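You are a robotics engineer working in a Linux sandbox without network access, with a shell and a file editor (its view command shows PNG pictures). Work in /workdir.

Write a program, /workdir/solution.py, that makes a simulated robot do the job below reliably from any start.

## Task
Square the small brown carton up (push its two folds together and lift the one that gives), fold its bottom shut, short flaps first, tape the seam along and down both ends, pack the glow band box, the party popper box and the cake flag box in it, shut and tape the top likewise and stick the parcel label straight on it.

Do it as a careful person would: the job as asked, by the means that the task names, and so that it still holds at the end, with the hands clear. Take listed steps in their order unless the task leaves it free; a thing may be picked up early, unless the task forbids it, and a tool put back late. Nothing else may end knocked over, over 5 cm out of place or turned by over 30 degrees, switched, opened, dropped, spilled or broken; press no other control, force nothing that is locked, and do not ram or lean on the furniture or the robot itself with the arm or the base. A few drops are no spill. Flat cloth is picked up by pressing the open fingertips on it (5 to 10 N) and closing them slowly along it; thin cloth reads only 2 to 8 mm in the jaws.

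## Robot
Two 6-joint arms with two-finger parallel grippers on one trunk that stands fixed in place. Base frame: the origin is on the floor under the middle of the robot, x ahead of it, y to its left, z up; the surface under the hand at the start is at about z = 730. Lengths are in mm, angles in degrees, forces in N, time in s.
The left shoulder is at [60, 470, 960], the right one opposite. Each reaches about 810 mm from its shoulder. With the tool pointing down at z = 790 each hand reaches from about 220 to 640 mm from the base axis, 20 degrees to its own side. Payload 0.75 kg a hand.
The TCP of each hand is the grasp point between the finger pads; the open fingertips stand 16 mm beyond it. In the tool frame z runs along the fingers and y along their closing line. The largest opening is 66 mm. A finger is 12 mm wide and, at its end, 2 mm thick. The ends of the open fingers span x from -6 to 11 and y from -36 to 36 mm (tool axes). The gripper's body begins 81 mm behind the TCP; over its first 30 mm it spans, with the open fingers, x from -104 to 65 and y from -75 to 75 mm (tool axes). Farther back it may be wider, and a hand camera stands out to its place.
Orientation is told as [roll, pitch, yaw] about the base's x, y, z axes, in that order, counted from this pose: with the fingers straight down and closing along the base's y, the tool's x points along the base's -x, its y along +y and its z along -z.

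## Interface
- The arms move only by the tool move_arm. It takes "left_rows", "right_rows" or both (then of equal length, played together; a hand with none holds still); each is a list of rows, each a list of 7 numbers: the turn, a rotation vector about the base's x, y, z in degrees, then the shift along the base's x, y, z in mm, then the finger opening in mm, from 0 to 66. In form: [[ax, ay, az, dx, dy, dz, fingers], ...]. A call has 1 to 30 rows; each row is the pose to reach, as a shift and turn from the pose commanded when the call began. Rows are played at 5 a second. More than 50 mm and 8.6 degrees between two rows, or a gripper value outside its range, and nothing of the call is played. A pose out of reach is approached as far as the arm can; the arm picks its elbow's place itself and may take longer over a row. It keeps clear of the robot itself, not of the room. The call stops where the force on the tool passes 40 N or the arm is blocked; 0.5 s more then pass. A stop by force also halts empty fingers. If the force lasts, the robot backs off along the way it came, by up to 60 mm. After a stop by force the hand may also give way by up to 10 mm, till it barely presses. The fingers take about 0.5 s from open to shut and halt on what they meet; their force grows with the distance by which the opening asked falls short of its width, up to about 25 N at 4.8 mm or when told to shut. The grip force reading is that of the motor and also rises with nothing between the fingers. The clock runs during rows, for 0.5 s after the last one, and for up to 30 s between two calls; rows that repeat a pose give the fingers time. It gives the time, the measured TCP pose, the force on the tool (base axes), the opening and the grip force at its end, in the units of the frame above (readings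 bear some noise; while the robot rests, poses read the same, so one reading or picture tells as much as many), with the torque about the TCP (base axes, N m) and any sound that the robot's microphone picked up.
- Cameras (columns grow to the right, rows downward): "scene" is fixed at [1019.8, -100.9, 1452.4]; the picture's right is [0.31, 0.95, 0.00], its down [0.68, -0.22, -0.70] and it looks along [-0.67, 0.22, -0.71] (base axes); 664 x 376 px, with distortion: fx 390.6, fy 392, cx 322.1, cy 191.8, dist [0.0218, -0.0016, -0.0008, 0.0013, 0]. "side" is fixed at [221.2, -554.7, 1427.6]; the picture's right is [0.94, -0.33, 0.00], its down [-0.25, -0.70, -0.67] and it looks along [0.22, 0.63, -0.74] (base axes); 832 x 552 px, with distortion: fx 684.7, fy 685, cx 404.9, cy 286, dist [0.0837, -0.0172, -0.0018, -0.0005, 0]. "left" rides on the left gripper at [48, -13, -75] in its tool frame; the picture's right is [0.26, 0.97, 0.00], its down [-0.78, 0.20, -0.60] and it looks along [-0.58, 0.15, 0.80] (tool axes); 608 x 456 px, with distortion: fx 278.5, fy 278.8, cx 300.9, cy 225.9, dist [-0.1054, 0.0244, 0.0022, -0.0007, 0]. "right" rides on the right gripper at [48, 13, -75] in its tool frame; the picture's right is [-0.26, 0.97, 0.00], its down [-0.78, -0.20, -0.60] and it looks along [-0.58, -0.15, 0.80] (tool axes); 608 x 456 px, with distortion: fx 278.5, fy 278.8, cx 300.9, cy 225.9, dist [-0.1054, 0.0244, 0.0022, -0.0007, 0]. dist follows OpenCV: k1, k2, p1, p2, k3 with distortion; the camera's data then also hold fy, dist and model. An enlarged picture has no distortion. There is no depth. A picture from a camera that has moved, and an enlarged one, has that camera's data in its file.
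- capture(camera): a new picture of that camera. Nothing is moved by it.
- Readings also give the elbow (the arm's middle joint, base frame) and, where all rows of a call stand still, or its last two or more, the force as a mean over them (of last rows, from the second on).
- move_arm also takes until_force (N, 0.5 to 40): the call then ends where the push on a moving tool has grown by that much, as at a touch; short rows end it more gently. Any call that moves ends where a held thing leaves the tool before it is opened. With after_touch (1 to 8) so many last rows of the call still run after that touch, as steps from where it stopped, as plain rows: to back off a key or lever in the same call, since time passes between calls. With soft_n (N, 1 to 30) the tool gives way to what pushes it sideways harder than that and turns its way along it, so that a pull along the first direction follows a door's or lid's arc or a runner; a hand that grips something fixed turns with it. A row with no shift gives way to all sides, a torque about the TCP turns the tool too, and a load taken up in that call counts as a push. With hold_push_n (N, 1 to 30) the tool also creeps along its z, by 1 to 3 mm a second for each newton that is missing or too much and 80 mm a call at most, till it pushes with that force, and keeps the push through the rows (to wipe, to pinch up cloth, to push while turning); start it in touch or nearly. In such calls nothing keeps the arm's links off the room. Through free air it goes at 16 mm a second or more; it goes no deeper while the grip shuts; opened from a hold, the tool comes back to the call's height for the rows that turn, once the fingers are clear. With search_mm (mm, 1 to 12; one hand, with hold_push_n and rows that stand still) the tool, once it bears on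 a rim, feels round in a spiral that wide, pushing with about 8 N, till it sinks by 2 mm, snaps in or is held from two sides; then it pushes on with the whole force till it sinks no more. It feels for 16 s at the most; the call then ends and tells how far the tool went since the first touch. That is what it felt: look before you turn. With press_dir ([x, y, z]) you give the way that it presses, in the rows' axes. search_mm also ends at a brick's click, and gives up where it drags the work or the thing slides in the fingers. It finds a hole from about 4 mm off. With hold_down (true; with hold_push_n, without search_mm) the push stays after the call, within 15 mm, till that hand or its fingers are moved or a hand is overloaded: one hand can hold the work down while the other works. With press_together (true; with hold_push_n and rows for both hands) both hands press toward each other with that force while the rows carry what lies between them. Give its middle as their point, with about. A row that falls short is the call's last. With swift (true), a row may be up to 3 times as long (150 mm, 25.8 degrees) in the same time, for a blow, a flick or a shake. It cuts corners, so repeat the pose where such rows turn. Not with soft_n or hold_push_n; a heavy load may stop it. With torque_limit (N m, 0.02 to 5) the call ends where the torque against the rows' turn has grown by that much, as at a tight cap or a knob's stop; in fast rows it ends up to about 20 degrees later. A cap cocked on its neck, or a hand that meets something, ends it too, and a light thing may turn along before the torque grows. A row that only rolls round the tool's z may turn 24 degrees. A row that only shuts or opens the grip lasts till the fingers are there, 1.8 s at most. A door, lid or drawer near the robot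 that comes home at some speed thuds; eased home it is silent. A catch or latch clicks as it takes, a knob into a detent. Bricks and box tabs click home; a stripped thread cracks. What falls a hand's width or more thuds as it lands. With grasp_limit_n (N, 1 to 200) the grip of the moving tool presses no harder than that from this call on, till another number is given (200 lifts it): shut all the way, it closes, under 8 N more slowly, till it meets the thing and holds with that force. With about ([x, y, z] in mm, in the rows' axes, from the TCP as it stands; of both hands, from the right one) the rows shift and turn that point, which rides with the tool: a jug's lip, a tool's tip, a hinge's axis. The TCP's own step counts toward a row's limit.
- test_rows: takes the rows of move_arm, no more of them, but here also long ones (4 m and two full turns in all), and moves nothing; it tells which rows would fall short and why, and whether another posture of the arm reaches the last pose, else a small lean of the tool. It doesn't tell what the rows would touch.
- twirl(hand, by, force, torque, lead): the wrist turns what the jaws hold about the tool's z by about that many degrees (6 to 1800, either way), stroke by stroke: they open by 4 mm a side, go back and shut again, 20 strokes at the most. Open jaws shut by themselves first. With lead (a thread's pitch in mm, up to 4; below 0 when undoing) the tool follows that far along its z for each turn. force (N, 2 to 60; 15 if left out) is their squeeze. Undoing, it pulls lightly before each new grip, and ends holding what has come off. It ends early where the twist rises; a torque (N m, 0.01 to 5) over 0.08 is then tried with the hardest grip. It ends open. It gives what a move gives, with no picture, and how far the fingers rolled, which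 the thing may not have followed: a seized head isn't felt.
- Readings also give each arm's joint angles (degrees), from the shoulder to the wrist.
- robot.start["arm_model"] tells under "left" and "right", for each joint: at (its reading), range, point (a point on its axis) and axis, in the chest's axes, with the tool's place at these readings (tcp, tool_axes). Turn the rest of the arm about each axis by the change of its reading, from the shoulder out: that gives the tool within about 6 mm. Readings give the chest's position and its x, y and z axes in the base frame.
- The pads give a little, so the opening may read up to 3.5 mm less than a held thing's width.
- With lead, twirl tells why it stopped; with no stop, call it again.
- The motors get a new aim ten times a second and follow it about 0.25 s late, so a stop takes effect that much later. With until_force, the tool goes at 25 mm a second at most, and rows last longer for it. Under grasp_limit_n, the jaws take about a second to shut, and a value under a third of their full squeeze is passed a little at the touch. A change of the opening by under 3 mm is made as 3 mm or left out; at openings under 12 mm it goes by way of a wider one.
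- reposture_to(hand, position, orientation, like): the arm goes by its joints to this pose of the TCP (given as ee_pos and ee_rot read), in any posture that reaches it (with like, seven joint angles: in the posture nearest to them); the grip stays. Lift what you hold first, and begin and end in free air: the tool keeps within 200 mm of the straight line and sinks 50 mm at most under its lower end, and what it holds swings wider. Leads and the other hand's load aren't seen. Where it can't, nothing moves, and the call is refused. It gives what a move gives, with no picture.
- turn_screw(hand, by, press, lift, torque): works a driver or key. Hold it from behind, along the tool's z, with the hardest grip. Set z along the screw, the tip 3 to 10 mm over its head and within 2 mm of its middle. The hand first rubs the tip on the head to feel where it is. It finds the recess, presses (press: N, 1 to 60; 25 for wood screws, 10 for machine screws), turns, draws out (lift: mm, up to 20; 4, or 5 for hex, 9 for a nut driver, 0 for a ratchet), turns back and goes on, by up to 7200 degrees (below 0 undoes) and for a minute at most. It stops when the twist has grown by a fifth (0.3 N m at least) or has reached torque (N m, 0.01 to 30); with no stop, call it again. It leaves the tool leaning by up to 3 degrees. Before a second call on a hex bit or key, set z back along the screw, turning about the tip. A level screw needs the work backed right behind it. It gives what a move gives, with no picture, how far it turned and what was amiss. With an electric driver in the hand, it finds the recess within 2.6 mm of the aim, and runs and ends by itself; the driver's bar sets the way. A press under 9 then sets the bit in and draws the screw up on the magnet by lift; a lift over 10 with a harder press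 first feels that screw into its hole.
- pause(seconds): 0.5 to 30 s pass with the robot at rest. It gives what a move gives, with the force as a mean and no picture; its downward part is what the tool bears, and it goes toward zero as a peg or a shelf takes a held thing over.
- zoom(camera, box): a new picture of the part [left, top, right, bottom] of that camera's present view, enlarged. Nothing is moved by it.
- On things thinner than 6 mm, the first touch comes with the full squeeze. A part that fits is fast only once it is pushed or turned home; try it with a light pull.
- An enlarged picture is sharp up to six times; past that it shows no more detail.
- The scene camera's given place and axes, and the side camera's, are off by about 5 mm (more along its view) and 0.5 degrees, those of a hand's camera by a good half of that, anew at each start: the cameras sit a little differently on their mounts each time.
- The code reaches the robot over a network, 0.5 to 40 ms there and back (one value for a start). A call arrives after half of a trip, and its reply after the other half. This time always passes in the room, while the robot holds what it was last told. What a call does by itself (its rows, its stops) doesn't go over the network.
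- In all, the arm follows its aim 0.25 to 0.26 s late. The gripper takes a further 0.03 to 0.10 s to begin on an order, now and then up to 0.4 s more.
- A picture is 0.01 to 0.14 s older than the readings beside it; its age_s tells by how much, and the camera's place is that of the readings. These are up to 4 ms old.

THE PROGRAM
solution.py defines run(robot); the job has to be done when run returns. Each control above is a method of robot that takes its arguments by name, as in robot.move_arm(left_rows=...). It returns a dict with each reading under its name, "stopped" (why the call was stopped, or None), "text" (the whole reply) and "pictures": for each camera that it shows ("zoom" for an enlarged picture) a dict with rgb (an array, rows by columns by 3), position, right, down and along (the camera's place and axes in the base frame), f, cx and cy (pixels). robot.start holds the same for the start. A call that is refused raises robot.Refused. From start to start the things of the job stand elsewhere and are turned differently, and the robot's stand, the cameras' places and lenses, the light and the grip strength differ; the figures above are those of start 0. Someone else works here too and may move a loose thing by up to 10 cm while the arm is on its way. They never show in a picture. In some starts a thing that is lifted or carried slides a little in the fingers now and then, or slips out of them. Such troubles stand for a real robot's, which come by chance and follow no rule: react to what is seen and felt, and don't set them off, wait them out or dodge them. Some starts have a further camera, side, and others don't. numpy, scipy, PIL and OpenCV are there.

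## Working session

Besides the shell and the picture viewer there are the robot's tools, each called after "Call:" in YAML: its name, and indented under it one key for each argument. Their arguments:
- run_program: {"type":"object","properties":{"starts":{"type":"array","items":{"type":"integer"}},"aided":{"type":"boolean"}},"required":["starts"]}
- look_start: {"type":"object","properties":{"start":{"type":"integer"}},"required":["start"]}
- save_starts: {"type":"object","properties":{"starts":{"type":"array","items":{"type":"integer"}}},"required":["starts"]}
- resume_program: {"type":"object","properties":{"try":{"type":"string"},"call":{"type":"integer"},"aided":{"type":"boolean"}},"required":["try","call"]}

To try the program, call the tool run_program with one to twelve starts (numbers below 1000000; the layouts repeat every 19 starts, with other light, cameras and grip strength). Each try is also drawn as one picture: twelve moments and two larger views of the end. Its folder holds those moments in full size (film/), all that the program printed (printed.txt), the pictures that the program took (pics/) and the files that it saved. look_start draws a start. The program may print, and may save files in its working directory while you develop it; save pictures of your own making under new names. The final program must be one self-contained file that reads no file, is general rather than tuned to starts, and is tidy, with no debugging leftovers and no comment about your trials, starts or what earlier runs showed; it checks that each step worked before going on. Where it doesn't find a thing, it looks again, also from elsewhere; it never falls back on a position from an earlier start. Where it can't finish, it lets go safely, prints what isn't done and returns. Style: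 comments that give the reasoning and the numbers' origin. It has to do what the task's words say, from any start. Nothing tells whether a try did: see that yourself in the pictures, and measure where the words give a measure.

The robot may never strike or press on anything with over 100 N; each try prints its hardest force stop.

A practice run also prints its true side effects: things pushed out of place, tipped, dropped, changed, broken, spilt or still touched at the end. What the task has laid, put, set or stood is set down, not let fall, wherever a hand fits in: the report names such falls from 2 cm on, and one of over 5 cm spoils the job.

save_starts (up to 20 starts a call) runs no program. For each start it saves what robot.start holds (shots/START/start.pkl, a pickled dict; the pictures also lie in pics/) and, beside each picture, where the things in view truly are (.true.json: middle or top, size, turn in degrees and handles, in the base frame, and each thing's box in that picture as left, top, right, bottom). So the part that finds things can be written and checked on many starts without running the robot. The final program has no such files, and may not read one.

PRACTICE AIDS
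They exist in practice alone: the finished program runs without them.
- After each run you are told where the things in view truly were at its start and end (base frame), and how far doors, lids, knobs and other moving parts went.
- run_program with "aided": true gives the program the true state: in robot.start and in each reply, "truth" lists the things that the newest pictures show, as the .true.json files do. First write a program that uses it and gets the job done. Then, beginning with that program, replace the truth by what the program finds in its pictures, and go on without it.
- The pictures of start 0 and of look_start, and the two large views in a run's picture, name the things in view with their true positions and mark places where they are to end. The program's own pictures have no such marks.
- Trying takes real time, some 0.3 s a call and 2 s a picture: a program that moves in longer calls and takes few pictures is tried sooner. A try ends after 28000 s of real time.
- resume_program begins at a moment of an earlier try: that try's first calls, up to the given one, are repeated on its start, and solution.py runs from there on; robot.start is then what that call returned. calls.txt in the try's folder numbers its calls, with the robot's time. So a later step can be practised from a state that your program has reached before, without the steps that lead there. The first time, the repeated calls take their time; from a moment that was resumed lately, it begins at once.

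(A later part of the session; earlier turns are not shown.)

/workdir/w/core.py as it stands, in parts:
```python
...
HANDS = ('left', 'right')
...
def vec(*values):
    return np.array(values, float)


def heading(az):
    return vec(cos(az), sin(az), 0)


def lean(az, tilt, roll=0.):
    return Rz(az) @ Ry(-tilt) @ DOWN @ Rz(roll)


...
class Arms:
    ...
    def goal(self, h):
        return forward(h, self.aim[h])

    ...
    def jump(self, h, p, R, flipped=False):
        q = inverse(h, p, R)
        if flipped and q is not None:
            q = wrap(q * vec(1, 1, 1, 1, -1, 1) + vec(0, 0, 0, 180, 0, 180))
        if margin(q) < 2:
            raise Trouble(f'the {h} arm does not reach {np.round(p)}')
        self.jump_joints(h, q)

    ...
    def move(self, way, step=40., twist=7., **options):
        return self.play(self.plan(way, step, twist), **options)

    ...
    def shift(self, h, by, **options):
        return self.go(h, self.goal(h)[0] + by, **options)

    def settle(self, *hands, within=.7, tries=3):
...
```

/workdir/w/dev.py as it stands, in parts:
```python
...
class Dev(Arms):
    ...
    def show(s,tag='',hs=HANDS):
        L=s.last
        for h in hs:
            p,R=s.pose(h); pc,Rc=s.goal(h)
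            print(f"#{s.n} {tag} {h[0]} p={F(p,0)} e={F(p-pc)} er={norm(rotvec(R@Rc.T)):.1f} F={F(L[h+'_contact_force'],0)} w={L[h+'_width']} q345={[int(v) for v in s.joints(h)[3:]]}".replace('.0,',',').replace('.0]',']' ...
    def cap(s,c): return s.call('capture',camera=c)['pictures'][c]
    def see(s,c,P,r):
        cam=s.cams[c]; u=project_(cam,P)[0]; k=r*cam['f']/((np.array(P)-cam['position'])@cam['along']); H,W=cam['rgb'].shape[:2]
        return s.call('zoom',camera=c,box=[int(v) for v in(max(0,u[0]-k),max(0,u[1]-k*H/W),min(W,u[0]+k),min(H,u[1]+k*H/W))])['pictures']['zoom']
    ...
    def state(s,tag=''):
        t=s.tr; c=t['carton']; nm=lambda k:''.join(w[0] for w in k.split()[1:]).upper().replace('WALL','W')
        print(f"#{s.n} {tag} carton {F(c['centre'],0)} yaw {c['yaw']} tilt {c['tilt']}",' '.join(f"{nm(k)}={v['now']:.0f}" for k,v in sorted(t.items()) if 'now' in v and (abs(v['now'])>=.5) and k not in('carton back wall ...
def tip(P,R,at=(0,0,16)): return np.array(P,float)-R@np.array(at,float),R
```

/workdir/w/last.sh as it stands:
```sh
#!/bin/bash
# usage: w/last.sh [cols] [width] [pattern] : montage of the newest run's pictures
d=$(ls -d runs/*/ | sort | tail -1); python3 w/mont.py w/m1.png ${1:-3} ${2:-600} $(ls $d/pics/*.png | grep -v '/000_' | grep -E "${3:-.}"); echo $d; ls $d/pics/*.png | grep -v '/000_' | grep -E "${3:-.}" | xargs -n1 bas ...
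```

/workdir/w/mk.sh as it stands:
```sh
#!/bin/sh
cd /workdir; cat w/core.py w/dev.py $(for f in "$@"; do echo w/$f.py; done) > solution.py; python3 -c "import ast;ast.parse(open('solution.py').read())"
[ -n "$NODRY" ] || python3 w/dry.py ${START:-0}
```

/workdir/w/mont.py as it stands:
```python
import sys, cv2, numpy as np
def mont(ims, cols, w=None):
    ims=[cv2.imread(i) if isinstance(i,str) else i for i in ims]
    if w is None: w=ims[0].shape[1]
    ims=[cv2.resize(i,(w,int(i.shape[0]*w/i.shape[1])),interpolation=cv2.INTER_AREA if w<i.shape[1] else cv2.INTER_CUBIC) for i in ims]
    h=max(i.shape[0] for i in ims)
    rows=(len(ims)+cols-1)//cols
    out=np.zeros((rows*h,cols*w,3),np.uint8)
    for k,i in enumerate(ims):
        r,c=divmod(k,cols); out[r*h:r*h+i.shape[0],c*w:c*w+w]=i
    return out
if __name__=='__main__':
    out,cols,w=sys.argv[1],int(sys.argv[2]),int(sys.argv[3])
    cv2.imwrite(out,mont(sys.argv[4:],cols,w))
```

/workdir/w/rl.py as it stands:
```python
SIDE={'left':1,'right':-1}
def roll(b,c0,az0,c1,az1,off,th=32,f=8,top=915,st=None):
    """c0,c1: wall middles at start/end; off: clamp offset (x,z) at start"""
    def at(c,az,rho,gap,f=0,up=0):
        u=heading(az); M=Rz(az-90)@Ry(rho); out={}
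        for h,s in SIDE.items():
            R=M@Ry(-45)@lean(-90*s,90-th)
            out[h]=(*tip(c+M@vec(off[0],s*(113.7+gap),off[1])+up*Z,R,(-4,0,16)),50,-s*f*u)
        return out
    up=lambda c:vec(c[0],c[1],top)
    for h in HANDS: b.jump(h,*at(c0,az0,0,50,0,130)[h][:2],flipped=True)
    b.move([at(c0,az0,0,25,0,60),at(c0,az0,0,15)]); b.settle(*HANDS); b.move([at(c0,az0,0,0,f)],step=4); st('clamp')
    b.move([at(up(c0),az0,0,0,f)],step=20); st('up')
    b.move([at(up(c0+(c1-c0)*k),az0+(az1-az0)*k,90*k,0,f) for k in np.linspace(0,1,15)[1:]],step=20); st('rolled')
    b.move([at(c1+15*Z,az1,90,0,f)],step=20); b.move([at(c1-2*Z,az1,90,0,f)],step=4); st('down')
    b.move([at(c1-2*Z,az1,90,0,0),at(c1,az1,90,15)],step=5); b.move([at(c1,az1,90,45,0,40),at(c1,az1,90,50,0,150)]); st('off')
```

View /workdir/w/m1.png

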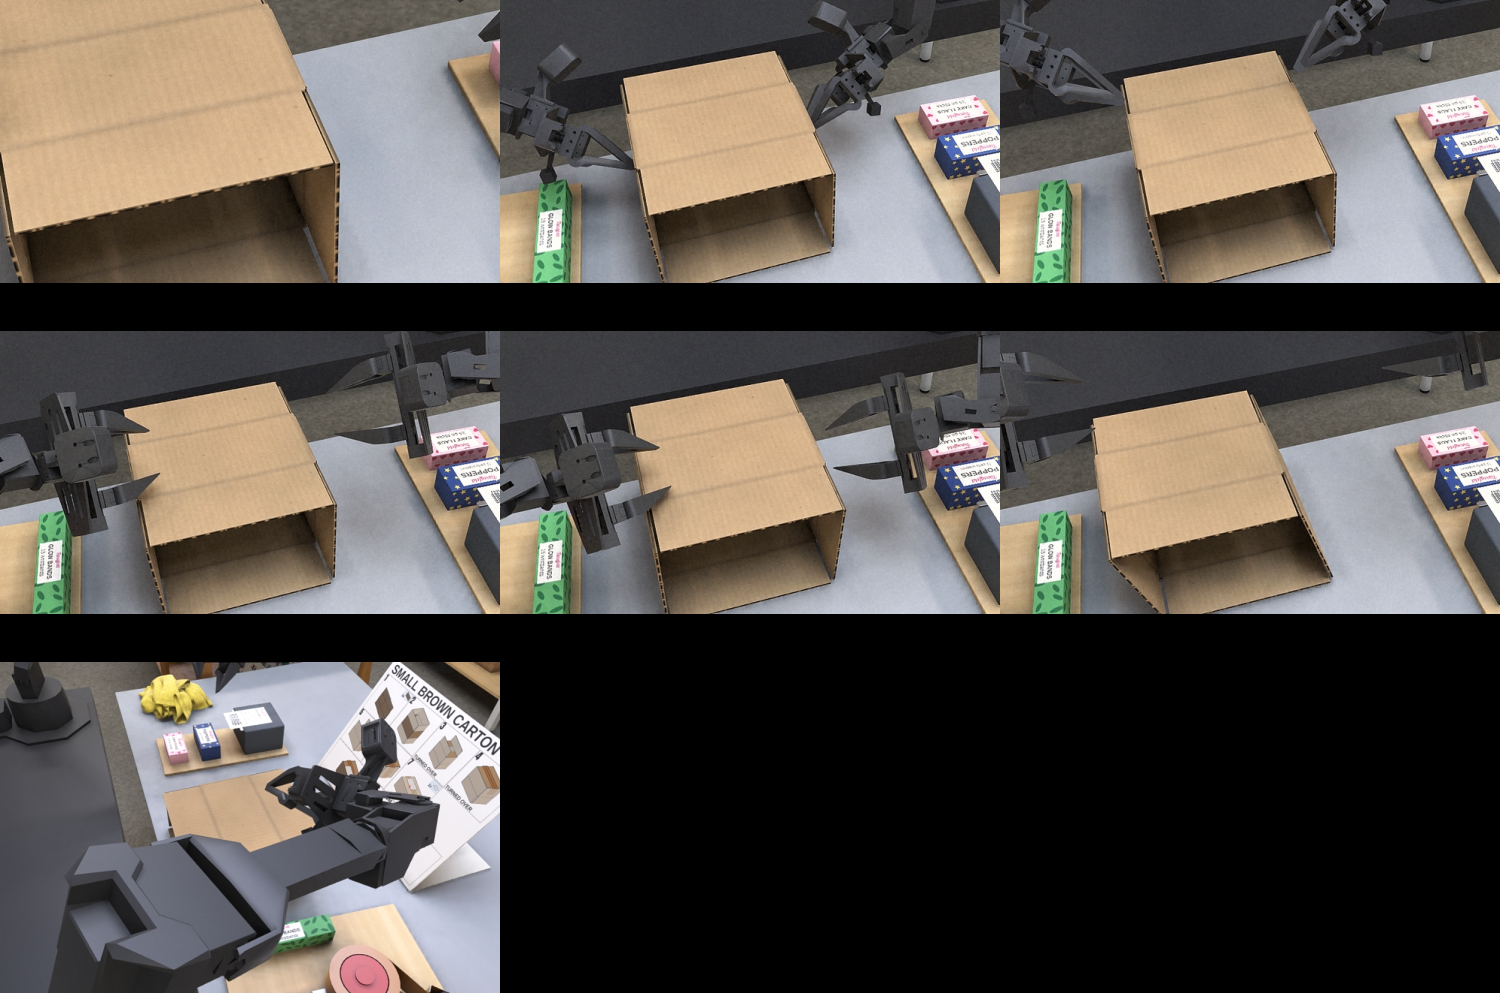

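```bash
cd /workdir; ls runs/026_start0/film; sed -n 48,62p runs/026_start0/calls.txt | cut -c1-220; cat > w/e17.py <<'E'
def run(robot):
    b=Dev(robot,resume=('026_start0',56))
    def st(t): b.see('scene',vec(400,0,830),200); b.state(t); b.show(t)
    for k in range(4):
        b.move([{h:(b.goal(h)[0]+5*Z,) for h in HANDS}],step=2.5); st(k)
    b.cap('left'); b.cap('right')
E
w/mk.sh e17
```

```text
00_28s.png
01_34s.png
02_40s.png
03_40s.png
04_45s.png
05_67s.png
06_74s.png
07_80s.png
08_85s.png
09_85s.png
10_91s.png
11_91s.png
48 68.0 s move_arm
49 71.3 s reposture_to
50 74.0 s reposture_to
51 75.5 s move_arm
52 76.6 s move_arm
53 77.8 s move_arm
54 78.9 s move_arm
55 80.2 s move_arm
56 80.2 s zoom
57 82.0 s move_arm
58 82.0 s zoom
59 85.4 s move_arm
60 85.4 s zoom
61 86.5 s move_arm
62 88.0 s move_arm
dry ok 10
```

Call:
resume_program:
  try: "026_start0"
  call: 56
  aided: true

```text
start 0: the program ran to its end; ended at 84 s after 10 calls; force stops 0; side effects: ship carton right is still touched; ship carton left is still touched; picture: runs/027_start0/film.png
truly, at the start (base frame, mm): small brown carton middle [415.0, 80.0, 732.0], turned -111.0 degrees; glow band box middle [407.0, -246.0, 757.0], turned -5.0 degrees; small brown carton inside top [373.0, 96.0, 808.0], turned -111.0 degrees; party popper box middle [438.0, 362.0, 760.0], turned -93.0 degrees; cake flag box middle [353.0, 366.0, 755.0], turned -93.0 degrees; parcel label middle [553.0, 355.0, 814.0], turned -93.0 degrees; small brown carton back wall middle [361.0, -60.0, 741.0], turned to 178.0 degrees (shut 90.0, open 0.0); small brown carton right wall middle [348.0, -93.0, 734.0], turned to 2.0 degrees (shut 90.0, open 0.0); small brown carton back bottom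 flap middle [278.0, -28.0, 741.0], turned to 0.0 degrees (shut 90.0, open 0.0); small brown carton back top flap middle [444.0, -92.0, 741.0], turned to 0.0 degrees (shut 90.0, open 0.0); small brown carton right bottom flap middle [269.0, -62.0, 734.0], turned to -0.0 degrees (shut 90.0, open 0.0); small brown carton right top flap middle [427.0, -124.0, 734.0], turned to -0.0 degrees (shut 90.0, open 0.0); order board middle [478.0, 360.0, 734.0], turned -93.0 degrees; label feeder middle [579.0, 354.0, 776.0], turned -93.0 degrees; yellow birthday t-shirt middle [400.0, 619.0, 758.0], its own corners (two of the hem, then the upper outer ends) [[337.0, 637.0, 732.0], [366.0, 550.0, 732.0], [396.0, 523.0, 731.0], [356.0, 701.0, 731.0]], the middle of its top edge [500.0, 598.0, 732.0], 20% lying open; small brown carton front bottom flap middle [332.0, 112.0, 732.0], turned to 0.0 degrees (shut 90.0, open 0.0)
truly, at the end (base frame, mm): small brown carton middle [397.0, -5.0, 732.0], turned -91.0 degrees; glow band box middle [407.0, -246.0, 757.0], turned -5.0 degrees; party popper box middle [438.0, 362.0, 760.0], turned -93.0 degrees; cake flag box middle [353.0, 366.0, 755.0], turned -93.0 degrees; parcel label middle [553.0, 355.0, 814.0], turned -93.0 degrees; small brown carton left wall middle [398.0, 106.0, 809.0], turned to 89.1 degrees (shut 90.0, open 0.0); small brown carton right wall middle [395.0, -118.0, 809.0], turned to 89.1 degrees (shut 90.0, open 0.0); small brown carton left bottom flap middle [313.0, 107.0, 809.0], turned to -0.0 degrees (shut 90.0, open 0.0); small brown carton right bottom flap middle [310.0, -116.0, 808.0], turned to -0.0 degrees (shut 90.0, open 0.0); small brown carton right top flap middle [480.0, -119.0, 808.0],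 turned to -0.0 degrees (shut 90.0, open 0.0); small brown carton left top flap middle [483.0, 105.0, 809.0], turned to -0.0 degrees (shut 90.0, open 0.0); small brown carton back wall middle [397.0, -7.0, 885.0], turned to 90.9 degrees (shut 90.0, open 0.0); small brown carton back bottom flap middle [308.0, -6.0, 885.0], turned to 0.0 degrees (shut 90.0, open 0.0); small brown carton back top flap middle [486.0, -8.0, 885.0], turned to 0.0 degrees (shut 90.0, open 0.0); small brown carton front bottom flap middle [308.0, -3.0, 732.0], turned to 0.2 degrees (shut 90.0, open 0.0); small brown carton front top flap middle [486.0, -6.0, 732.0], turned to 0.4 degrees (shut 90.0, open 0.0)
truly, parts that move: small brown carton back wall turns from 90 (shut) to 0 (open) degrees: 178 at the start, 90.5 to 178 on the way, 90.9 at the end; small brown carton right wall turns from 90 (shut) to 0 (open) degrees: 2 at the start, 2 to 89.5 on the way, 89.1 at the end; small brown carton back bottom flap turns from 90 (shut) to 0 (open) degrees: 0 at the start, 0 to 0 on the way, 0 at the end; small brown carton back top flap turns from 90 (shut) to 0 (open) degrees: 0 at the start, 0 to 0 on the way, 0 at the end; small brown carton right bottom flap turns from 90 (shut) to 0 (open) degrees: -0 at the start, -0 to -0 on the way, -0 at the end; small brown carton right top flap turns from 90 (shut) to 0 (open) degrees: -0 at the start, -0 to -0 on the way, -0 at the end; small brown carton front bottom flap turns from 90 (shut) to 0 (open) degrees: 0 at the start, 0 to 0.2 on the way, 0.2 at the end; small brown carton left wall turns from 90 (shut) to 0 (open) degrees: 89.2 at the start, 89.1 to 89.5 on the way, 89.1 at the end
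```

```bash
cd /workdir; cat $(ls -d runs/*/ | sort | tail -1)log.txt; w/last.sh 3 500
```

```text
#58 0 carton [397.0, -5.0, 732.0] yaw -91.0 tilt 0 LW=89 RW=89
#58 0 l p=[377,121,836] e=[-5.2,1,-6.1] er=1.0 F=[6,2,-8] w=50.0 q345=[-41,-50,-33]
#58 0 r p=[372,-137,840] e=[-0.9,1.3,-1.7] er=0.8 F=[6,-3,-9] w=50.0 q345=[-35,-52,-37]
#60 1 carton [397.0, -5.0, 732.0] yaw -91.0 tilt 0 LW=89 RW=89
#60 1 l p=[376,120,841] e=[-5.6,0.3,-5.7] er=1.0 F=[4,2,-9] w=50.0 q345=[-41,-50,-33]
#60 1 r p=[372,-138,845] e=[-1.1,0.8,-2] er=0.8 F=[5,-3,-9] w=50.0 q345=[-35,-51,-36]
#62 2 carton [397.0, -5.0, 732.0] yaw -91.0 tilt 0 LW=89 RW=89
#62 2 l p=[376,120,847] e=[-6,0.3,-4.7] er=1.3 F=[5,3,-9] w=50.0 q345=[-42,-49,-31]
#62 2 r p=[372,-138,850] e=[-0.8,0.8,-1.9] er=0.8 F=[5,-4,-8] w=50.0 q345=[-35,-50,-36]
#64 3 carton [397.0, -5.0, 732.0] yaw -91.0 tilt 0 LW=89 RW=89
#64 3 l p=[376,120,852] e=[-5.6,0.5,-5.1] er=1.5 F=[5,3,-8] w=50.0 q345=[-43,-48,-30]
#64 3 r p=[372,-138,856] e=[-0.8,1,-1.1] er=0.8 F=[5,-3,-8] w=50.0 q345=[-36,-49,-35]
runs/027_start0/
073_zoom.png 075_zoom.png 077_zoom.png 079_zoom.png 081_zoom.png 082_left.png 083_right.png 
```

View /workdir/w/m1.png

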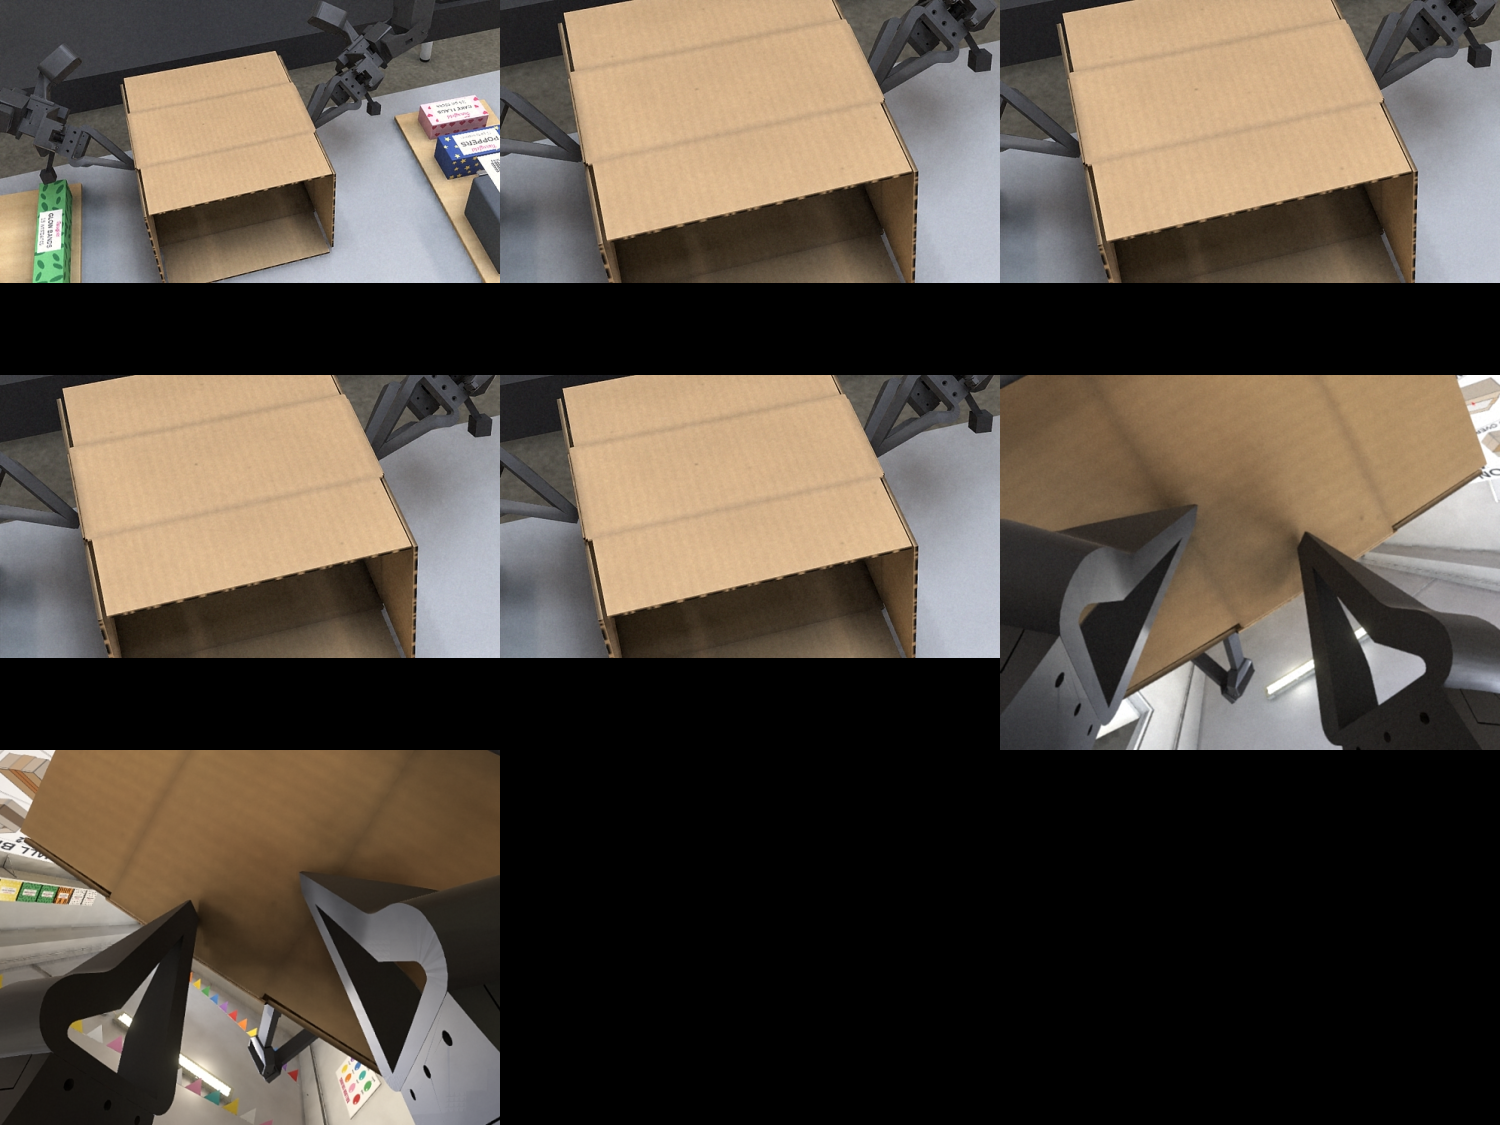

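```bash
cd /workdir; cat > w/e17.py <<'E'
def run(robot):
    b=Dev(robot,resume=('026_start0',56)); u=heading(88)
    def st(t): b.cap('scene'); b.state(t); b.show(t)
    for f in (12,16,20):
        b.move([{h:(None,None,None,-SIDE[h]*f*u) for h in HANDS}]); b.show(f)
        b.move([{h:(b.goal(h)[0]+10*Z,) for h in HANDS}],step=2.5); st(f)
    b.move([{h:(b.goal(h)[0]+40*Z,) for h in HANDS}],step=10); st('up')
    for f in (16,12,8):
        b.move([{h:(b.goal(h)[0]+5*Z,None,None,-SIDE[h]*f*u) for h in HANDS}]); st(f)
E
w/mk.sh rl e17
```

```text
dry ok 17
```

Call:
resume_program:
  try: "026_start0"
  call: 56
  aided: true

```text
start 0: the program ran to its end; ended at 90 s after 17 calls; force stops 0; side effects: none; picture: runs/028_start0/film.png
truly, at the start (base frame, mm): small brown carton middle [415.0, 80.0, 732.0], turned -111.0 degrees; glow band box middle [407.0, -246.0, 757.0], turned -5.0 degrees; small brown carton inside top [373.0, 96.0, 808.0], turned -111.0 degrees; party popper box middle [438.0, 362.0, 760.0], turned -93.0 degrees; cake flag box middle [353.0, 366.0, 755.0], turned -93.0 degrees; parcel label middle [553.0, 355.0, 814.0], turned -93.0 degrees; small brown carton back wall middle [361.0, -60.0, 741.0], turned to 178.0 degrees (shut 90.0, open 0.0); small brown carton right wall middle [348.0, -93.0, 734.0], turned to 2.0 degrees (shut 90.0, open 0.0); small brown carton back bottom flap middle [278.0, -28.0, 741.0], turned to 0.0 degrees (shut 90.0, open 0.0); small brown carton back top flap middle [444.0, -92.0, 741.0], turned to 0.0 degrees (shut 90.0, open 0.0); small brown carton right bottom flap middle [269.0, -62.0, 734.0], turned to -0.0 degrees (shut 90.0, open 0.0); small brown carton right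 top flap middle [427.0, -124.0, 734.0], turned to -0.0 degrees (shut 90.0, open 0.0); order board middle [478.0, 360.0, 734.0], turned -93.0 degrees; label feeder middle [579.0, 354.0, 776.0], turned -93.0 degrees; yellow birthday t-shirt middle [400.0, 619.0, 758.0], its own corners (two of the hem, then the upper outer ends) [[337.0, 637.0, 732.0], [366.0, 550.0, 732.0], [396.0, 523.0, 731.0], [356.0, 701.0, 731.0]], the middle of its top edge [500.0, 598.0, 732.0], 20% lying open; small brown carton front bottom flap middle [332.0, 112.0, 732.0], turned to 0.0 degrees (shut 90.0, open 0.0)
truly, at the end (base frame, mm): small brown carton middle [398.0, -3.0, 732.0], turned -90.0 degrees; glow band box middle [407.0, -246.0, 757.0], turned -5.0 degrees; party popper box middle [438.0, 362.0, 760.0], turned -93.0 degrees; cake flag box middle [353.0, 366.0, 755.0], turned -93.0 degrees; parcel label middle [553.0, 355.0, 814.0], turned -93.0 degrees; small brown carton left wall middle [398.0, 107.0, 809.0], turned to 88.6 degrees (shut 90.0, open 0.0); small brown carton right wall middle [398.0, -116.0, 809.0], turned to 88.6 degrees (shut 90.0, open 0.0); small brown carton left bottom flap middle [313.0, 107.0, 809.0], turned to -0.0 degrees (shut 90.0, open 0.0); small brown carton right bottom flap middle [313.0, -116.0, 808.0], turned to -0.0 degrees (shut 90.0, open 0.0); small brown carton back wall middle [398.0, -6.0, 885.0], turned to 91.4 degrees (shut 90.0, open 0.0); small brown carton back bottom flap middle [309.0, -6.0, 885.0], turned to 0.0 degrees (shut 90.0, open 0.0); small brown carton left top flap middle [483.0, 107.0, 809.0], turned to -0.0 degrees (shut 90.0, open 0.0); small brown carton right top flap middle [483.0, -116.0, 808.0], turned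 to -0.0 degrees (shut 90.0, open 0.0); small brown carton back top flap middle [487.0, -6.0, 885.0], turned to 0.0 degrees (shut 90.0, open 0.0); small brown carton front bottom flap middle [309.0, -3.0, 732.0], turned to 0.2 degrees (shut 90.0, open 0.0); small brown carton front top flap middle [487.0, -3.0, 732.0], turned to 0.4 degrees (shut 90.0, open 0.0)
truly, parts that move: small brown carton back wall turns from 90 (shut) to 0 (open) degrees: 178 at the start, 90.5 to 178 on the way, 91.4 at the end; small brown carton right wall turns from 90 (shut) to 0 (open) degrees: 2 at the start, 2 to 89.5 on the way, 88.6 at the end; small brown carton back bottom flap turns from 90 (shut) to 0 (open) degrees: 0 at the start, 0 to 0 on the way, 0 at the end; small brown carton back top flap turns from 90 (shut) to 0 (open) degrees: 0 at the start, 0 to 0 on the way, 0 at the end; small brown carton right bottom flap turns from 90 (shut) to 0 (open) degrees: -0 at the start, -0 to -0 on the way, -0 at the end; small brown carton right top flap turns from 90 (shut) to 0 (open) degrees: -0 at the start, -0 to -0 on the way, -0 at the end; small brown carton front bottom flap turns from 90 (shut) to 0 (open) degrees: 0 at the start, 0 to 0.2 on the way, 0.2 at the end; small brown carton left wall turns from 90 (shut) to 0 (open) degrees: 89.5 at the start, 88.6 to 89.5 on the way, 88.6 at the end
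```

```bash
cd /workdir; cat $(ls -d runs/*/ | sort | tail -1)log.txt
```

```text
#57 12 l p=[381,120,836] e=[-1.2,0.4,-1.5] er=0.6 F=[-2,14,1] w=50.0 q345=[-40,-50,-34]
#57 12 r p=[375,-138,839] e=[2.4,1.1,2.2] er=0.5 F=[-2,-15,4] w=50.0 q345=[-34,-52,-38]
#59 12 carton [397.0, -5.0, 732.0] yaw -91.0 tilt 0 LW=89 RW=89
#59 12 l p=[377,121,843] e=[-4.5,0.6,-3.9] er=1.2 F=[6,6,-9] w=50.0 q345=[-42,-49,-32]
#59 12 r p=[372,-137,846] e=[-0.5,1.2,-1.4] er=0.6 F=[6,-4,-10] w=50.0 q345=[-35,-51,-37]
#60 16 l p=[378,120,844] e=[-4.1,0.4,-3.5] er=1.2 F=[-2,15,-6] w=50.0 q345=[-42,-49,-32]
#60 16 r p=[372,-138,847] e=[-0.5,1.2,-0.4] er=0.6 F=[-2,-16,-5] w=50.0 q345=[-35,-51,-36]
#62 16 carton [397.0, -4.0, 732.0] yaw -91.0 tilt 0 LW=89 RW=89
#62 16 l p=[379,121,853] e=[-3.2,1.1,-4.1] er=1.1 F=[6,9,-9] w=50.0 q345=[-42,-48,-31]
#62 16 r p=[373,-137,857] e=[-0.1,1.6,-0.4] er=0.6 F=[6,-9,-10] w=50.0 q345=[-36,-49,-35]
#63 20 l p=[378,121,854] e=[-3.6,0.7,-2.8] er=1.1 F=[-1,19,-6] w=50.0 q345=[-43,-48,-31]
#63 20 r p=[373,-137,858] e=[0.4,1.2,1.2] er=0.7 F=[-4,-19,-5] w=50.0 q345=[-36,-49,-35]
#65 20 carton [397.0, -4.0, 732.0] yaw -91.0 tilt 0 LW=89 RW=89
#65 20 l p=[377,120,864] e=[-4.7,-0,-3.5] er=1.1 F=[6,12,-9] w=50.0 q345=[-44,-47,-29]
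#65 20 r p=[373,-138,866] e=[0.4,0.9,-0.9] er=0.6 F=[5,-13,-9] w=50.0 q345=[-37,-48,-34]
#67 up carton [399.0, -3.0, 732.0] yaw -90.0 tilt 0 LW=89 RW=89
#67 up l p=[376,119,901] e=[-6,-0.7,-6.1] er=1.5 F=[-2,19,-8] w=50.0 q345=[-49,-42,-23]
#67 up r p=[372,-137,904] e=[-1.2,1.7,-2.7] er=1.4 F=[-2,-21,-9] w=50.0 q345=[-42,-42,-28]
#69 16 carton [398.0, -3.0, 732.0] yaw -90.0 tilt 0 LW=89 RW=89
#69 16 l p=[374,117,909] e=[-7.6,-3.1,-2.7] er=1.4 F=[0,6,-7] w=50.0 q345=[-50,-41,-21]
#69 16 r p=[369,-134,913] e=[-3.8,4.4,1.1] er=1.3 F=[1,-4,-5] w=49.8 q345=[-43,-41,-26]
#71 12 carton [398.0, -3.0, 732.0] yaw -90.0 tilt 0 LW=89 RW=89
#71 12 l p=[373,115,914] e=[-9.4,-5,-2.8] er=1.6 F=[4,-2,-7] w=50.0 q345=[-51,-41,-20]
#71 12 r p=[368,-133,919] e=[-5,6.1,1.9] er=1.6 F=[6,4,-6] w=50.0 q345=[-44,-41,-25]
#73 8 carton [398.0, -3.0, 732.0] yaw -90.0 tilt 0 LW=89 RW=89
#73 8 l p=[373,116,917] e=[-9.4,-3.5,-4.6] er=1.6 F=[2,-2,-7] w=50.0 q345=[-52,-40,-18]
#73 8 r p=[368,-135,922] e=[-4.9,4.1,0.1] er=1.2 F=[3,4,-7] w=50.0 q345=[-45,-40,-23]
```

```bash
cd /workdir; cat > w/e17.py <<'E'
def run(robot):
    b=Dev(robot,resume=('025_start0',47))
    def st(t): b.cap('scene'); b.state(t); b.show(t)
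    b.shift('right',vec(0,-40,60))
    def at(th,gap,f=0,up=0,g=50,dx=0):
        t=b.mem['t']; az=t['yaw']+180; u=heading(az); c=vec(*t['centre'][:2],845)-1.5*u
        return {h:(*tip(c+s*(113.7+gap)*u+up*Z+dx*X,lean(az-90-90*s,90-th),(-4 if th>3 else 2,0,16)),g,-s*f*u) for h,s in SIDE.items()}
    b.mem['t']=b.tr['carton']
    for h in HANDS: b.jump(h,*at(12,50,0,100)[h][:2],flipped=True)
    for th,g in((0,50),(12,50),(30,50),(12,0)):
        b.mem['t']=b.tr['carton']
        b.move([at(th,20,g=g)]); b.settle(*HANDS); b.move([at(th,0,14,g=g)],step=4); st(f'clamp{th}')
        b.move([at(th,0,14,20,g)],step=4); st('up')
        b.move([at(th,0,14,0,g)],step=4); b.move([at(th,0,14,0,g,12)],step=4); st('x'); b.move([at(th,0,14,0,g,0)],step=4);  b.move([at(th,20,g=g)],step=5); b.cap('scene')
E
w/mk.sh rl e17
```

```text
dry ok 47
```

Call:
resume_program:
  try: "025_start0"
  call: 47
  aided: true

```text
start 0: the program ran to its end; ended at 127 s after 59 calls; force stops 0; side effects: none; picture: runs/029_start0/film.png
truly, at the start (base frame, mm): small brown carton middle [415.0, 80.0, 732.0], turned -111.0 degrees; glow band box middle [407.0, -246.0, 757.0], turned -5.0 degrees; small brown carton inside top [373.0, 96.0, 808.0], turned -111.0 degrees; party popper box middle [438.0, 362.0, 760.0], turned -93.0 degrees; cake flag box middle [353.0, 366.0, 755.0], turned -93.0 degrees; parcel label middle [553.0, 355.0, 814.0], turned -93.0 degrees; small brown carton back wall middle [361.0, -60.0, 741.0], turned to 178.0 degrees (shut 90.0, open 0.0); small brown carton right wall middle [348.0, -93.0, 734.0], turned to 2.0 degrees (shut 90.0, open 0.0); small brown carton back bottom flap middle [278.0, -28.0, 741.0], turned to 0.0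 degrees (shut 90.0, open 0.0); small brown carton back top flap middle [444.0, -92.0, 741.0], turned to 0.0 degrees (shut 90.0, open 0.0); small brown carton right bottom flap middle [269.0, -62.0, 734.0], turned to -0.0 degrees (shut 90.0, open 0.0); small brown carton right top flap middle [427.0, -124.0, 734.0], turned to -0.0 degrees (shut 90.0, open 0.0); order board middle [478.0, 360.0, 734.0], turned -93.0 degrees; label feeder middle [579.0, 354.0, 776.0], turned -93.0 degrees; yellow birthday t-shirt middle [400.0, 619.0, 758.0], its own corners (two of the hem, then the upper outer ends) [[337.0, 637.0, 732.0], [366.0, 550.0, 732.0], [396.0, 523.0, 731.0], [356.0, 701.0, 731.0]], the middle of its top edge [500.0, 598.0, 732.0], 20% lying open; small brown carton front bottom flap middle [332.0, 112.0, 732.0], turned to 0.0 degrees (shut 90.0, open 0.0)
truly, at the end (base frame, mm): small brown carton middle [399.0, 85.0, 732.0], turned -90.0 degrees; glow band box middle [407.0, -246.0, 757.0], turned -5.0 degrees; small brown carton inside top [354.0, 85.0, 808.0], turned -90.0 degrees; party popper box middle [438.0, 362.0, 760.0], turned -93.0 degrees; cake flag box middle [353.0, 366.0, 755.0], turned -93.0 degrees; parcel label middle [553.0, 355.0, 814.0], turned -93.0 degrees; small brown carton left wall middle [398.0, 185.0, 808.0], turned to 80.3 degrees (shut 90.0, open 0.0); small brown carton right wall middle [399.0, -39.0, 807.0], turned to 80.3 degrees (shut 90.0, open 0.0); small brown carton left bottom flap middle [313.0, 184.0, 808.0], turned to -0.0 degrees (shut 90.0, open 0.0); small brown carton right bottom flap middle [314.0, -39.0, 807.0], turned to -0.0 degrees (shut 90.0, open 0.0); small brown carton left top flap middle [483.0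, 185.0, 808.0], turned to -0.0 degrees (shut 90.0, open 0.0); small brown carton right top flap middle [484.0, -39.0, 807.0], turned to -0.0 degrees (shut 90.0, open 0.0); small brown carton back wall middle [399.0, 60.0, 883.0], turned to 99.7 degrees (shut 90.0, open 0.0); small brown carton back bottom flap middle [310.0, 60.0, 883.0], turned to 0.0 degrees (shut 90.0, open 0.0); small brown carton back top flap middle [488.0, 61.0, 883.0], turned to 0.0 degrees (shut 90.0, open 0.0); small brown carton front bottom flap middle [310.0, 85.0, 732.0], turned to 0.5 degrees (shut 90.0, open 0.0)
truly, parts that move: small brown carton back wall turns from 90 (shut) to 0 (open) degrees: 178 at the start, 90.1 to 178 on the way, 99.7 at the end; small brown carton right wall turns from 90 (shut) to 0 (open) degrees: 2 at the start, 2 to 89.9 on the way, 80.3 at the end; small brown carton back bottom flap turns from 90 (shut) to 0 (open) degrees: 0 at the start, 0 to 0 on the way, 0 at the end; small brown carton back top flap turns from 90 (shut) to 0 (open) degrees: 0 at the start, 0 to 0 on the way, 0 at the end; small brown carton right bottom flap turns from 90 (shut) to 0 (open) degrees: -0 at the start, -0 to -0 on the way, -0 at the end; small brown carton right top flap turns from 90 (shut) to 0 (open) degrees: -0 at the start, -0 to -0 on the way, -0 at the end; small brown carton front bottom flap turns from 90 (shut) to 0 (open) degrees: 0 at the start, 0 to 0.5 on the way, 0.5 at the end; small brown carton left wall turns from 90 (shut) to 0 (open) degrees: 89.2 at the start, 58 to 89.9 on the way, 80.3 at the end
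```

```bash
cd /workdir; cat $(ls -d runs/*/ | sort | tail -1)log.txt
```

```text
#56 clamp0 carton [399.0, -7.0, 732.0] yaw -92.0 tilt 0 LW=90 RW=90
#56 clamp0 l p=[401,120,848] e=[0.7,1.1,0.8] er=0.4 F=[-6,22,8] w=50.0 q345=[-69,-81,21]
#56 clamp0 r p=[392,-141,847] e=[0.3,-1.3,0.4] er=0.4 F=[-9,-21,7] w=50.0 q345=[-67,-82,17]
#58 up carton [397.0, -8.0, 746.0] yaw -92.0 tilt 0 LW=90 RW=90
#58 up l p=[399,120,862] e=[-1.4,1.2,-5.3] er=0.8 F=[8,11,-10] w=50.0 q345=[-70,-80,24]
#58 up r p=[390,-141,862] e=[-1.9,-1.1,-4.8] er=0.9 F=[6,-11,-10] w=50.0 q345=[-67,-81,19]
#61 x carton [412.0, -7.0, 732.0] yaw -92.0 tilt 0 LW=90 RW=90
#61 x l p=[414,120,848] e=[1.8,1.4,0.6] er=0.3 F=[-7,18,7] w=50.0 q345=[-71,-81,24]
#61 x r p=[404,-141,847] e=[1,-1,0.2] er=0.4 F=[-10,-17,7] w=50.0 q345=[-68,-82,19]
#70 clamp12 carton [402.0, -5.0, 732.0] yaw -91.0 tilt 0 LW=88 RW=88
#70 clamp12 l p=[404,120,850] e=[3.9,-0.8,5.2] er=0.9 F=[-7,19,8] w=50.0 q345=[-74,-69,27]
#70 clamp12 r p=[397,-141,846] e=[1.3,-1.7,1.6] er=0.4 F=[-8,-19,6] w=50.0 q345=[-73,-69,24]
#72 up carton [399.0, 14.0, 748.0] yaw -91.0 tilt 1 LW=78 RW=78
#72 up l p=[402,119,864] e=[1.9,-1.3,-0.7] er=0.2 F=[8,9,-8] w=50.0 q345=[-75,-68,30]
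#72 up r p=[395,-141,861] e=[-0.9,-1.4,-3.6] er=1.0 F=[7,-10,-8] w=50.0 q345=[-74,-68,27]
#75 x carton [414.0, 14.0, 732.0] yaw -91.0 tilt 0 LW=78 RW=78
#75 x l p=[415,119,848] e=[2.5,-1.5,3.9] er=0.6 F=[-8,15,6] w=50.0 q345=[-75,-68,29]
#75 x r p=[409,-141,844] e=[1,-1.8,-0.5] er=0.2 F=[-8,-15,5] w=50.0 q345=[-75,-69,26]
#84 clamp30 carton [398.0, 40.0, 755.0] yaw -90.0 tilt 12 LW=62 RW=62
#84 clamp30 l p=[398,133,857] e=[-0.9,-9.7,7.9] er=1.6 F=[-6,6,5] w=50.0 q345=[-89,-53,42]
#84 clamp30 r p=[392,-108,854] e=[-2.3,8.1,4.1] er=0.7 F=[-8,-6,3] w=50.0 q345=[-85,-48,43]
#86 up carton [398.0, 47.0, 757.0] yaw -90.0 tilt 13 LW=60 RW=60
#86 up l p=[395,132,874] e=[-3.8,-10.7,4.4] er=1.7 F=[-1,1,-6] w=50.0 q345=[-92,-53,46]
#86 up r p=[390,-106,871] e=[-4.7,9.8,1.5] er=0.9 F=[0,-1,-6] w=50.0 q345=[-88,-48,47]
#89 x carton [398.0, 52.0, 752.0] yaw -90.0 tilt 11 LW=58 RW=58
#89 x l p=[409,133,857] e=[-2.1,-9.9,7.4] er=1.7 F=[-7,3,3] w=50.0 q345=[-92,-53,44]
#89 x r p=[401,-107,854] e=[-5.3,9.2,4.6] er=1.2 F=[-8,-6,2] w=50.0 q345=[-87,-49,44]
#98 clamp12 carton [402.0, 81.0, 732.0] yaw -90.0 tilt 0 LW=83 RW=83
#98 clamp12 l p=[399,195,844] e=[-0.4,0.3,0] er=0.3 F=[-6,17,6] w=0.0 q345=[-82,-73,23]
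#98 clamp12 r p=[398,-66,845] e=[-1.4,-0.7,0.9] er=0.4 F=[-9,-22,7] w=0.0 q345=[-68,-63,29]
#100 up carton [399.0, 82.0, 746.0] yaw -90.0 tilt 1 LW=83 RW=83
#100 up l p=[396,195,861] e=[-3.4,-0.1,-3.7] er=0.9 F=[7,10,-8] w=0.0 q345=[-83,-73,26]
#100 up r p=[395,-67,858] e=[-3.5,-1.3,-6.5] er=1.0 F=[8,-7,-8] w=0.0 q345=[-69,-62,31]
#103 x carton [414.0, 83.0, 732.0] yaw -90.0 tilt 0 FBF=0 LW=82 RW=82
#103 x l p=[410,195,845] e=[-1.2,0.1,0.2] er=0.3 F=[-7,13,4] w=0.0 q345=[-83,-74,25]
#103 x r p=[410,-67,844] e=[-0.7,-1,0.1] er=0.5 F=[-10,-17,6] w=0.0 q345=[-70,-63,31]
```

```bash
cd /workdir
cat > w/e17.py <<'E'
def run(robot):
    b=Dev(robot,resume=('029_start0',56))
    def st(t): b.cap('scene'); b.state(t)
    def at(th,gap,f=0,up=0,g=50,dx=0):
        t=b.mem['t']; az=t['yaw']+180; u=heading(az); c=vec(*t['centre'][:2],845)-1.5*u
        return {h:(*tip(c+s*(113.7+gap)*u+up*Z+dx*X,lean(az-90-90*s,90-th),(-4 if th>0 else 7,0,16)),g,-s*f*u) for h,s in SIDE.items()}
    def at2(th,f,up):
        a=at(th,0,f,up)
        return a if th>0 else {h:(a[h][0]-9*Z,*a[h][1:]) for h in a} if th<0 else a
    A=lambda th,f,up:{h:(v[0]+(6 if th>0 else -5)*Z,*v[1:]) for h,v in at(th,0,f,up).items()}
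    b.move([A(.01,14,110)],step=10); st('up')
    for th in(-8,-16,-24,-32,-16,.01):
        b.move([A(th,14,110)],twist=3); st(th)
        if b.tr['carton']['centre'][2]<760: return
    b.move([A(.01,14,40)],step=10)
    for th in(8,14,18,22,26,30,35):
        b.move([A(th,14,40)],twist=2); st(th)
        if b.tr['carton']['centre'][2]<740: return
E
w/mk.sh rl e17
```

```text
dry ok 4
```

Call:
resume_program:
  try: "029_start0"
  call: 56
  aided: true

```text
start 0: the program crashed; ended at 88 s after 8 calls; force stops 0; side effects: ship carton right is still touched; ship carton left is still touched; picture: runs/030_start0/film.png
truly, at the start (base frame, mm): small brown carton middle [415.0, 80.0, 732.0], turned -111.0 degrees; glow band box middle [407.0, -246.0, 757.0], turned -5.0 degrees; small brown carton inside top [373.0, 96.0, 808.0], turned -111.0 degrees; party popper box middle [438.0, 362.0, 760.0], turned -93.0 degrees; cake flag box middle [353.0, 366.0, 755.0], turned -93.0 degrees; parcel label middle [553.0, 355.0, 814.0], turned -93.0 degrees; small brown carton back wall middle [361.0, -60.0, 741.0], turned to 178.0 degrees (shut 90.0, open 0.0); small brown carton right wall middle [348.0, -93.0, 734.0], turned to 2.0 degrees (shut 90.0, open 0.0); small brown carton back bottom flap middle [278.0, -28.0, 741.0], turned to 0.0 degrees (shut 90.0, open 0.0); small brown carton back top flap middle [444.0, -92.0, 741.0], turned to 0.0 degrees (shut 90.0, open 0.0); small brown carton right bottom flap middle [269.0, -62.0, 734.0], turned to -0.0 degrees (shut 90.0, open 0.0); small brown carton right top flap middle [427.0, -124.0, 734.0], turned to -0.0 degrees (shut 90.0, open 0.0); order board middle [478.0, 360.0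, 734.0], turned -93.0 degrees; label feeder middle [579.0, 354.0, 776.0], turned -93.0 degrees; yellow birthday t-shirt middle [400.0, 619.0, 758.0], its own corners (two of the hem, then the upper outer ends) [[337.0, 637.0, 732.0], [366.0, 550.0, 732.0], [396.0, 523.0, 731.0], [356.0, 701.0, 731.0]], the middle of its top edge [500.0, 598.0, 732.0], 20% lying open; small brown carton front bottom flap middle [332.0, 112.0, 732.0], turned to 0.0 degrees (shut 90.0, open 0.0)
truly, at the end (base frame, mm): small brown carton middle [403.0, 16.0, 843.0], turned -92.0 degrees; glow band box middle [407.0, -246.0, 757.0], turned -5.0 degrees; small brown carton inside top [358.0, 17.0, 919.0], turned -92.0 degrees; party popper box middle [438.0, 362.0, 760.0], turned -93.0 degrees; cake flag box middle [353.0, 366.0, 755.0], turned -93.0 degrees; parcel label middle [553.0, 355.0, 814.0], turned -93.0 degrees; small brown carton left wall middle [406.0, 111.0, 918.0], turned to 77.0 degrees (shut 90.0, open 0.0); small brown carton right wall middle [399.0, -113.0, 918.0], turned to 77.0 degrees (shut 90.0, open 0.0); small brown carton left bottom flap middle [321.0, 113.0, 917.0], turned to -0.0 degrees (shut 90.0, open 0.0); small brown carton right bottom flap middle [314.0, -110.0, 917.0], turned to -0.0 degrees (shut 90.0, open 0.0); small brown carton left top flap middle [490.0, 109.0, 918.0], turned to -0.0 degrees (shut 90.0, open 0.0); small brown carton right top flap middle [484.0, -115.0, 918.0], turned to -0.0 degrees (shut 90.0, open 0.0); small brown carton back wall middle [402.0, -17.0, 993.0], turned to 103.1 degrees (shut 90.0, open 0.0); small brown carton back bottom flap middle [313.0, -15.0, 992.0], turned to 0.0 degrees (shut 90.0, open 0.0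); small brown carton back top flap middle [490.0, -20.0, 993.0], turned to 0.0 degrees (shut 90.0, open 0.0); small brown carton front bottom flap middle [314.0, 18.0, 842.0], turned to 0.2 degrees (shut 90.0, open 0.0)
truly, parts that move: small brown carton back wall turns from 90 (shut) to 0 (open) degrees: 178 at the start, 90.5 to 178 on the way, 103.1 at the end; small brown carton right wall turns from 90 (shut) to 0 (open) degrees: 2 at the start, 2 to 89.5 on the way, 77 at the end; small brown carton back bottom flap turns from 90 (shut) to 0 (open) degrees: 0 at the start, 0 to 0 on the way, 0 at the end; small brown carton back top flap turns from 90 (shut) to 0 (open) degrees: 0 at the start, 0 to 0 on the way, 0 at the end; small brown carton right bottom flap turns from 90 (shut) to 0 (open) degrees: -0 at the start, -0 to -0 on the way, -0 at the end; small brown carton right top flap turns from 90 (shut) to 0 (open) degrees: -0 at the start, -0 to -0 on the way, -0 at the end; small brown carton front bottom flap turns from 90 (shut) to 0 (open) degrees: 0 at the start, 0 to 0.2 on the way, 0.2 at the end; small brown carton left wall turns from 90 (shut) to 0 (open) degrees: 89.2 at the start, 77 to 89.5 on the way, 77 at the end
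Traceback (most recent call last):
  File "solution.py", line 343, in run
    b.move([A(th,14,110)],twist=3); st(th)
    ~~~~~~^^^^^^^^^^^^^^^^^^^^^^^^
  File "solution.py", line 240, in move
    return self.play(self.plan(way, step, twist), **options)
                     ~~~~~~~~~^^^^^^^^^^^^^^^^^^
  File "solution.py", line 207, in plan
    raise Trouble(f'the {h} arm does not reach {np.round(p)} {q[h]}')
<run_path>.Trouble: the right arm does not reach [ 391. -142.  949.] [  24.78422386   42.96235476  115.57526167  -55.95588388 -105.68419002
   19.83216158]
```

```bash
cd /workdir; cat $(ls -d runs/*/ | sort | tail -1)log.txt
```

```text
#58 up carton [398.0, -9.0, 837.0] yaw -92.0 tilt 1 LW=89 RW=89
#60 -8 carton [402.0, 5.0, 842.0] yaw -92.0 tilt 1 LW=83 RW=83
#62 -16 carton [402.0, 11.0, 842.0] yaw -92.0 tilt 0 LW=80 RW=80
#64 -24 carton [403.0, 16.0, 843.0] yaw -92.0 tilt 0 LW=77 RW=77
```

```bash
cd /workdir
sed -i 's/th=32,f=8/th=10,f=14/' w/rl.py; cat > w/e16.py <<'E'
def run(robot):
    b=Dev(robot,resume=('025_start0',47))
    def st(t): b.cap('scene'); b.state(t); b.show(t)
    b.shift('right',vec(0,-40,60))
    roll(b,vec(396,-8,808.5),88,vec(400,20,857.5),90,(-12,35),st=st); b.cap('side')
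E
w/mk.sh rl e16
```

```text
dry ok 17
```

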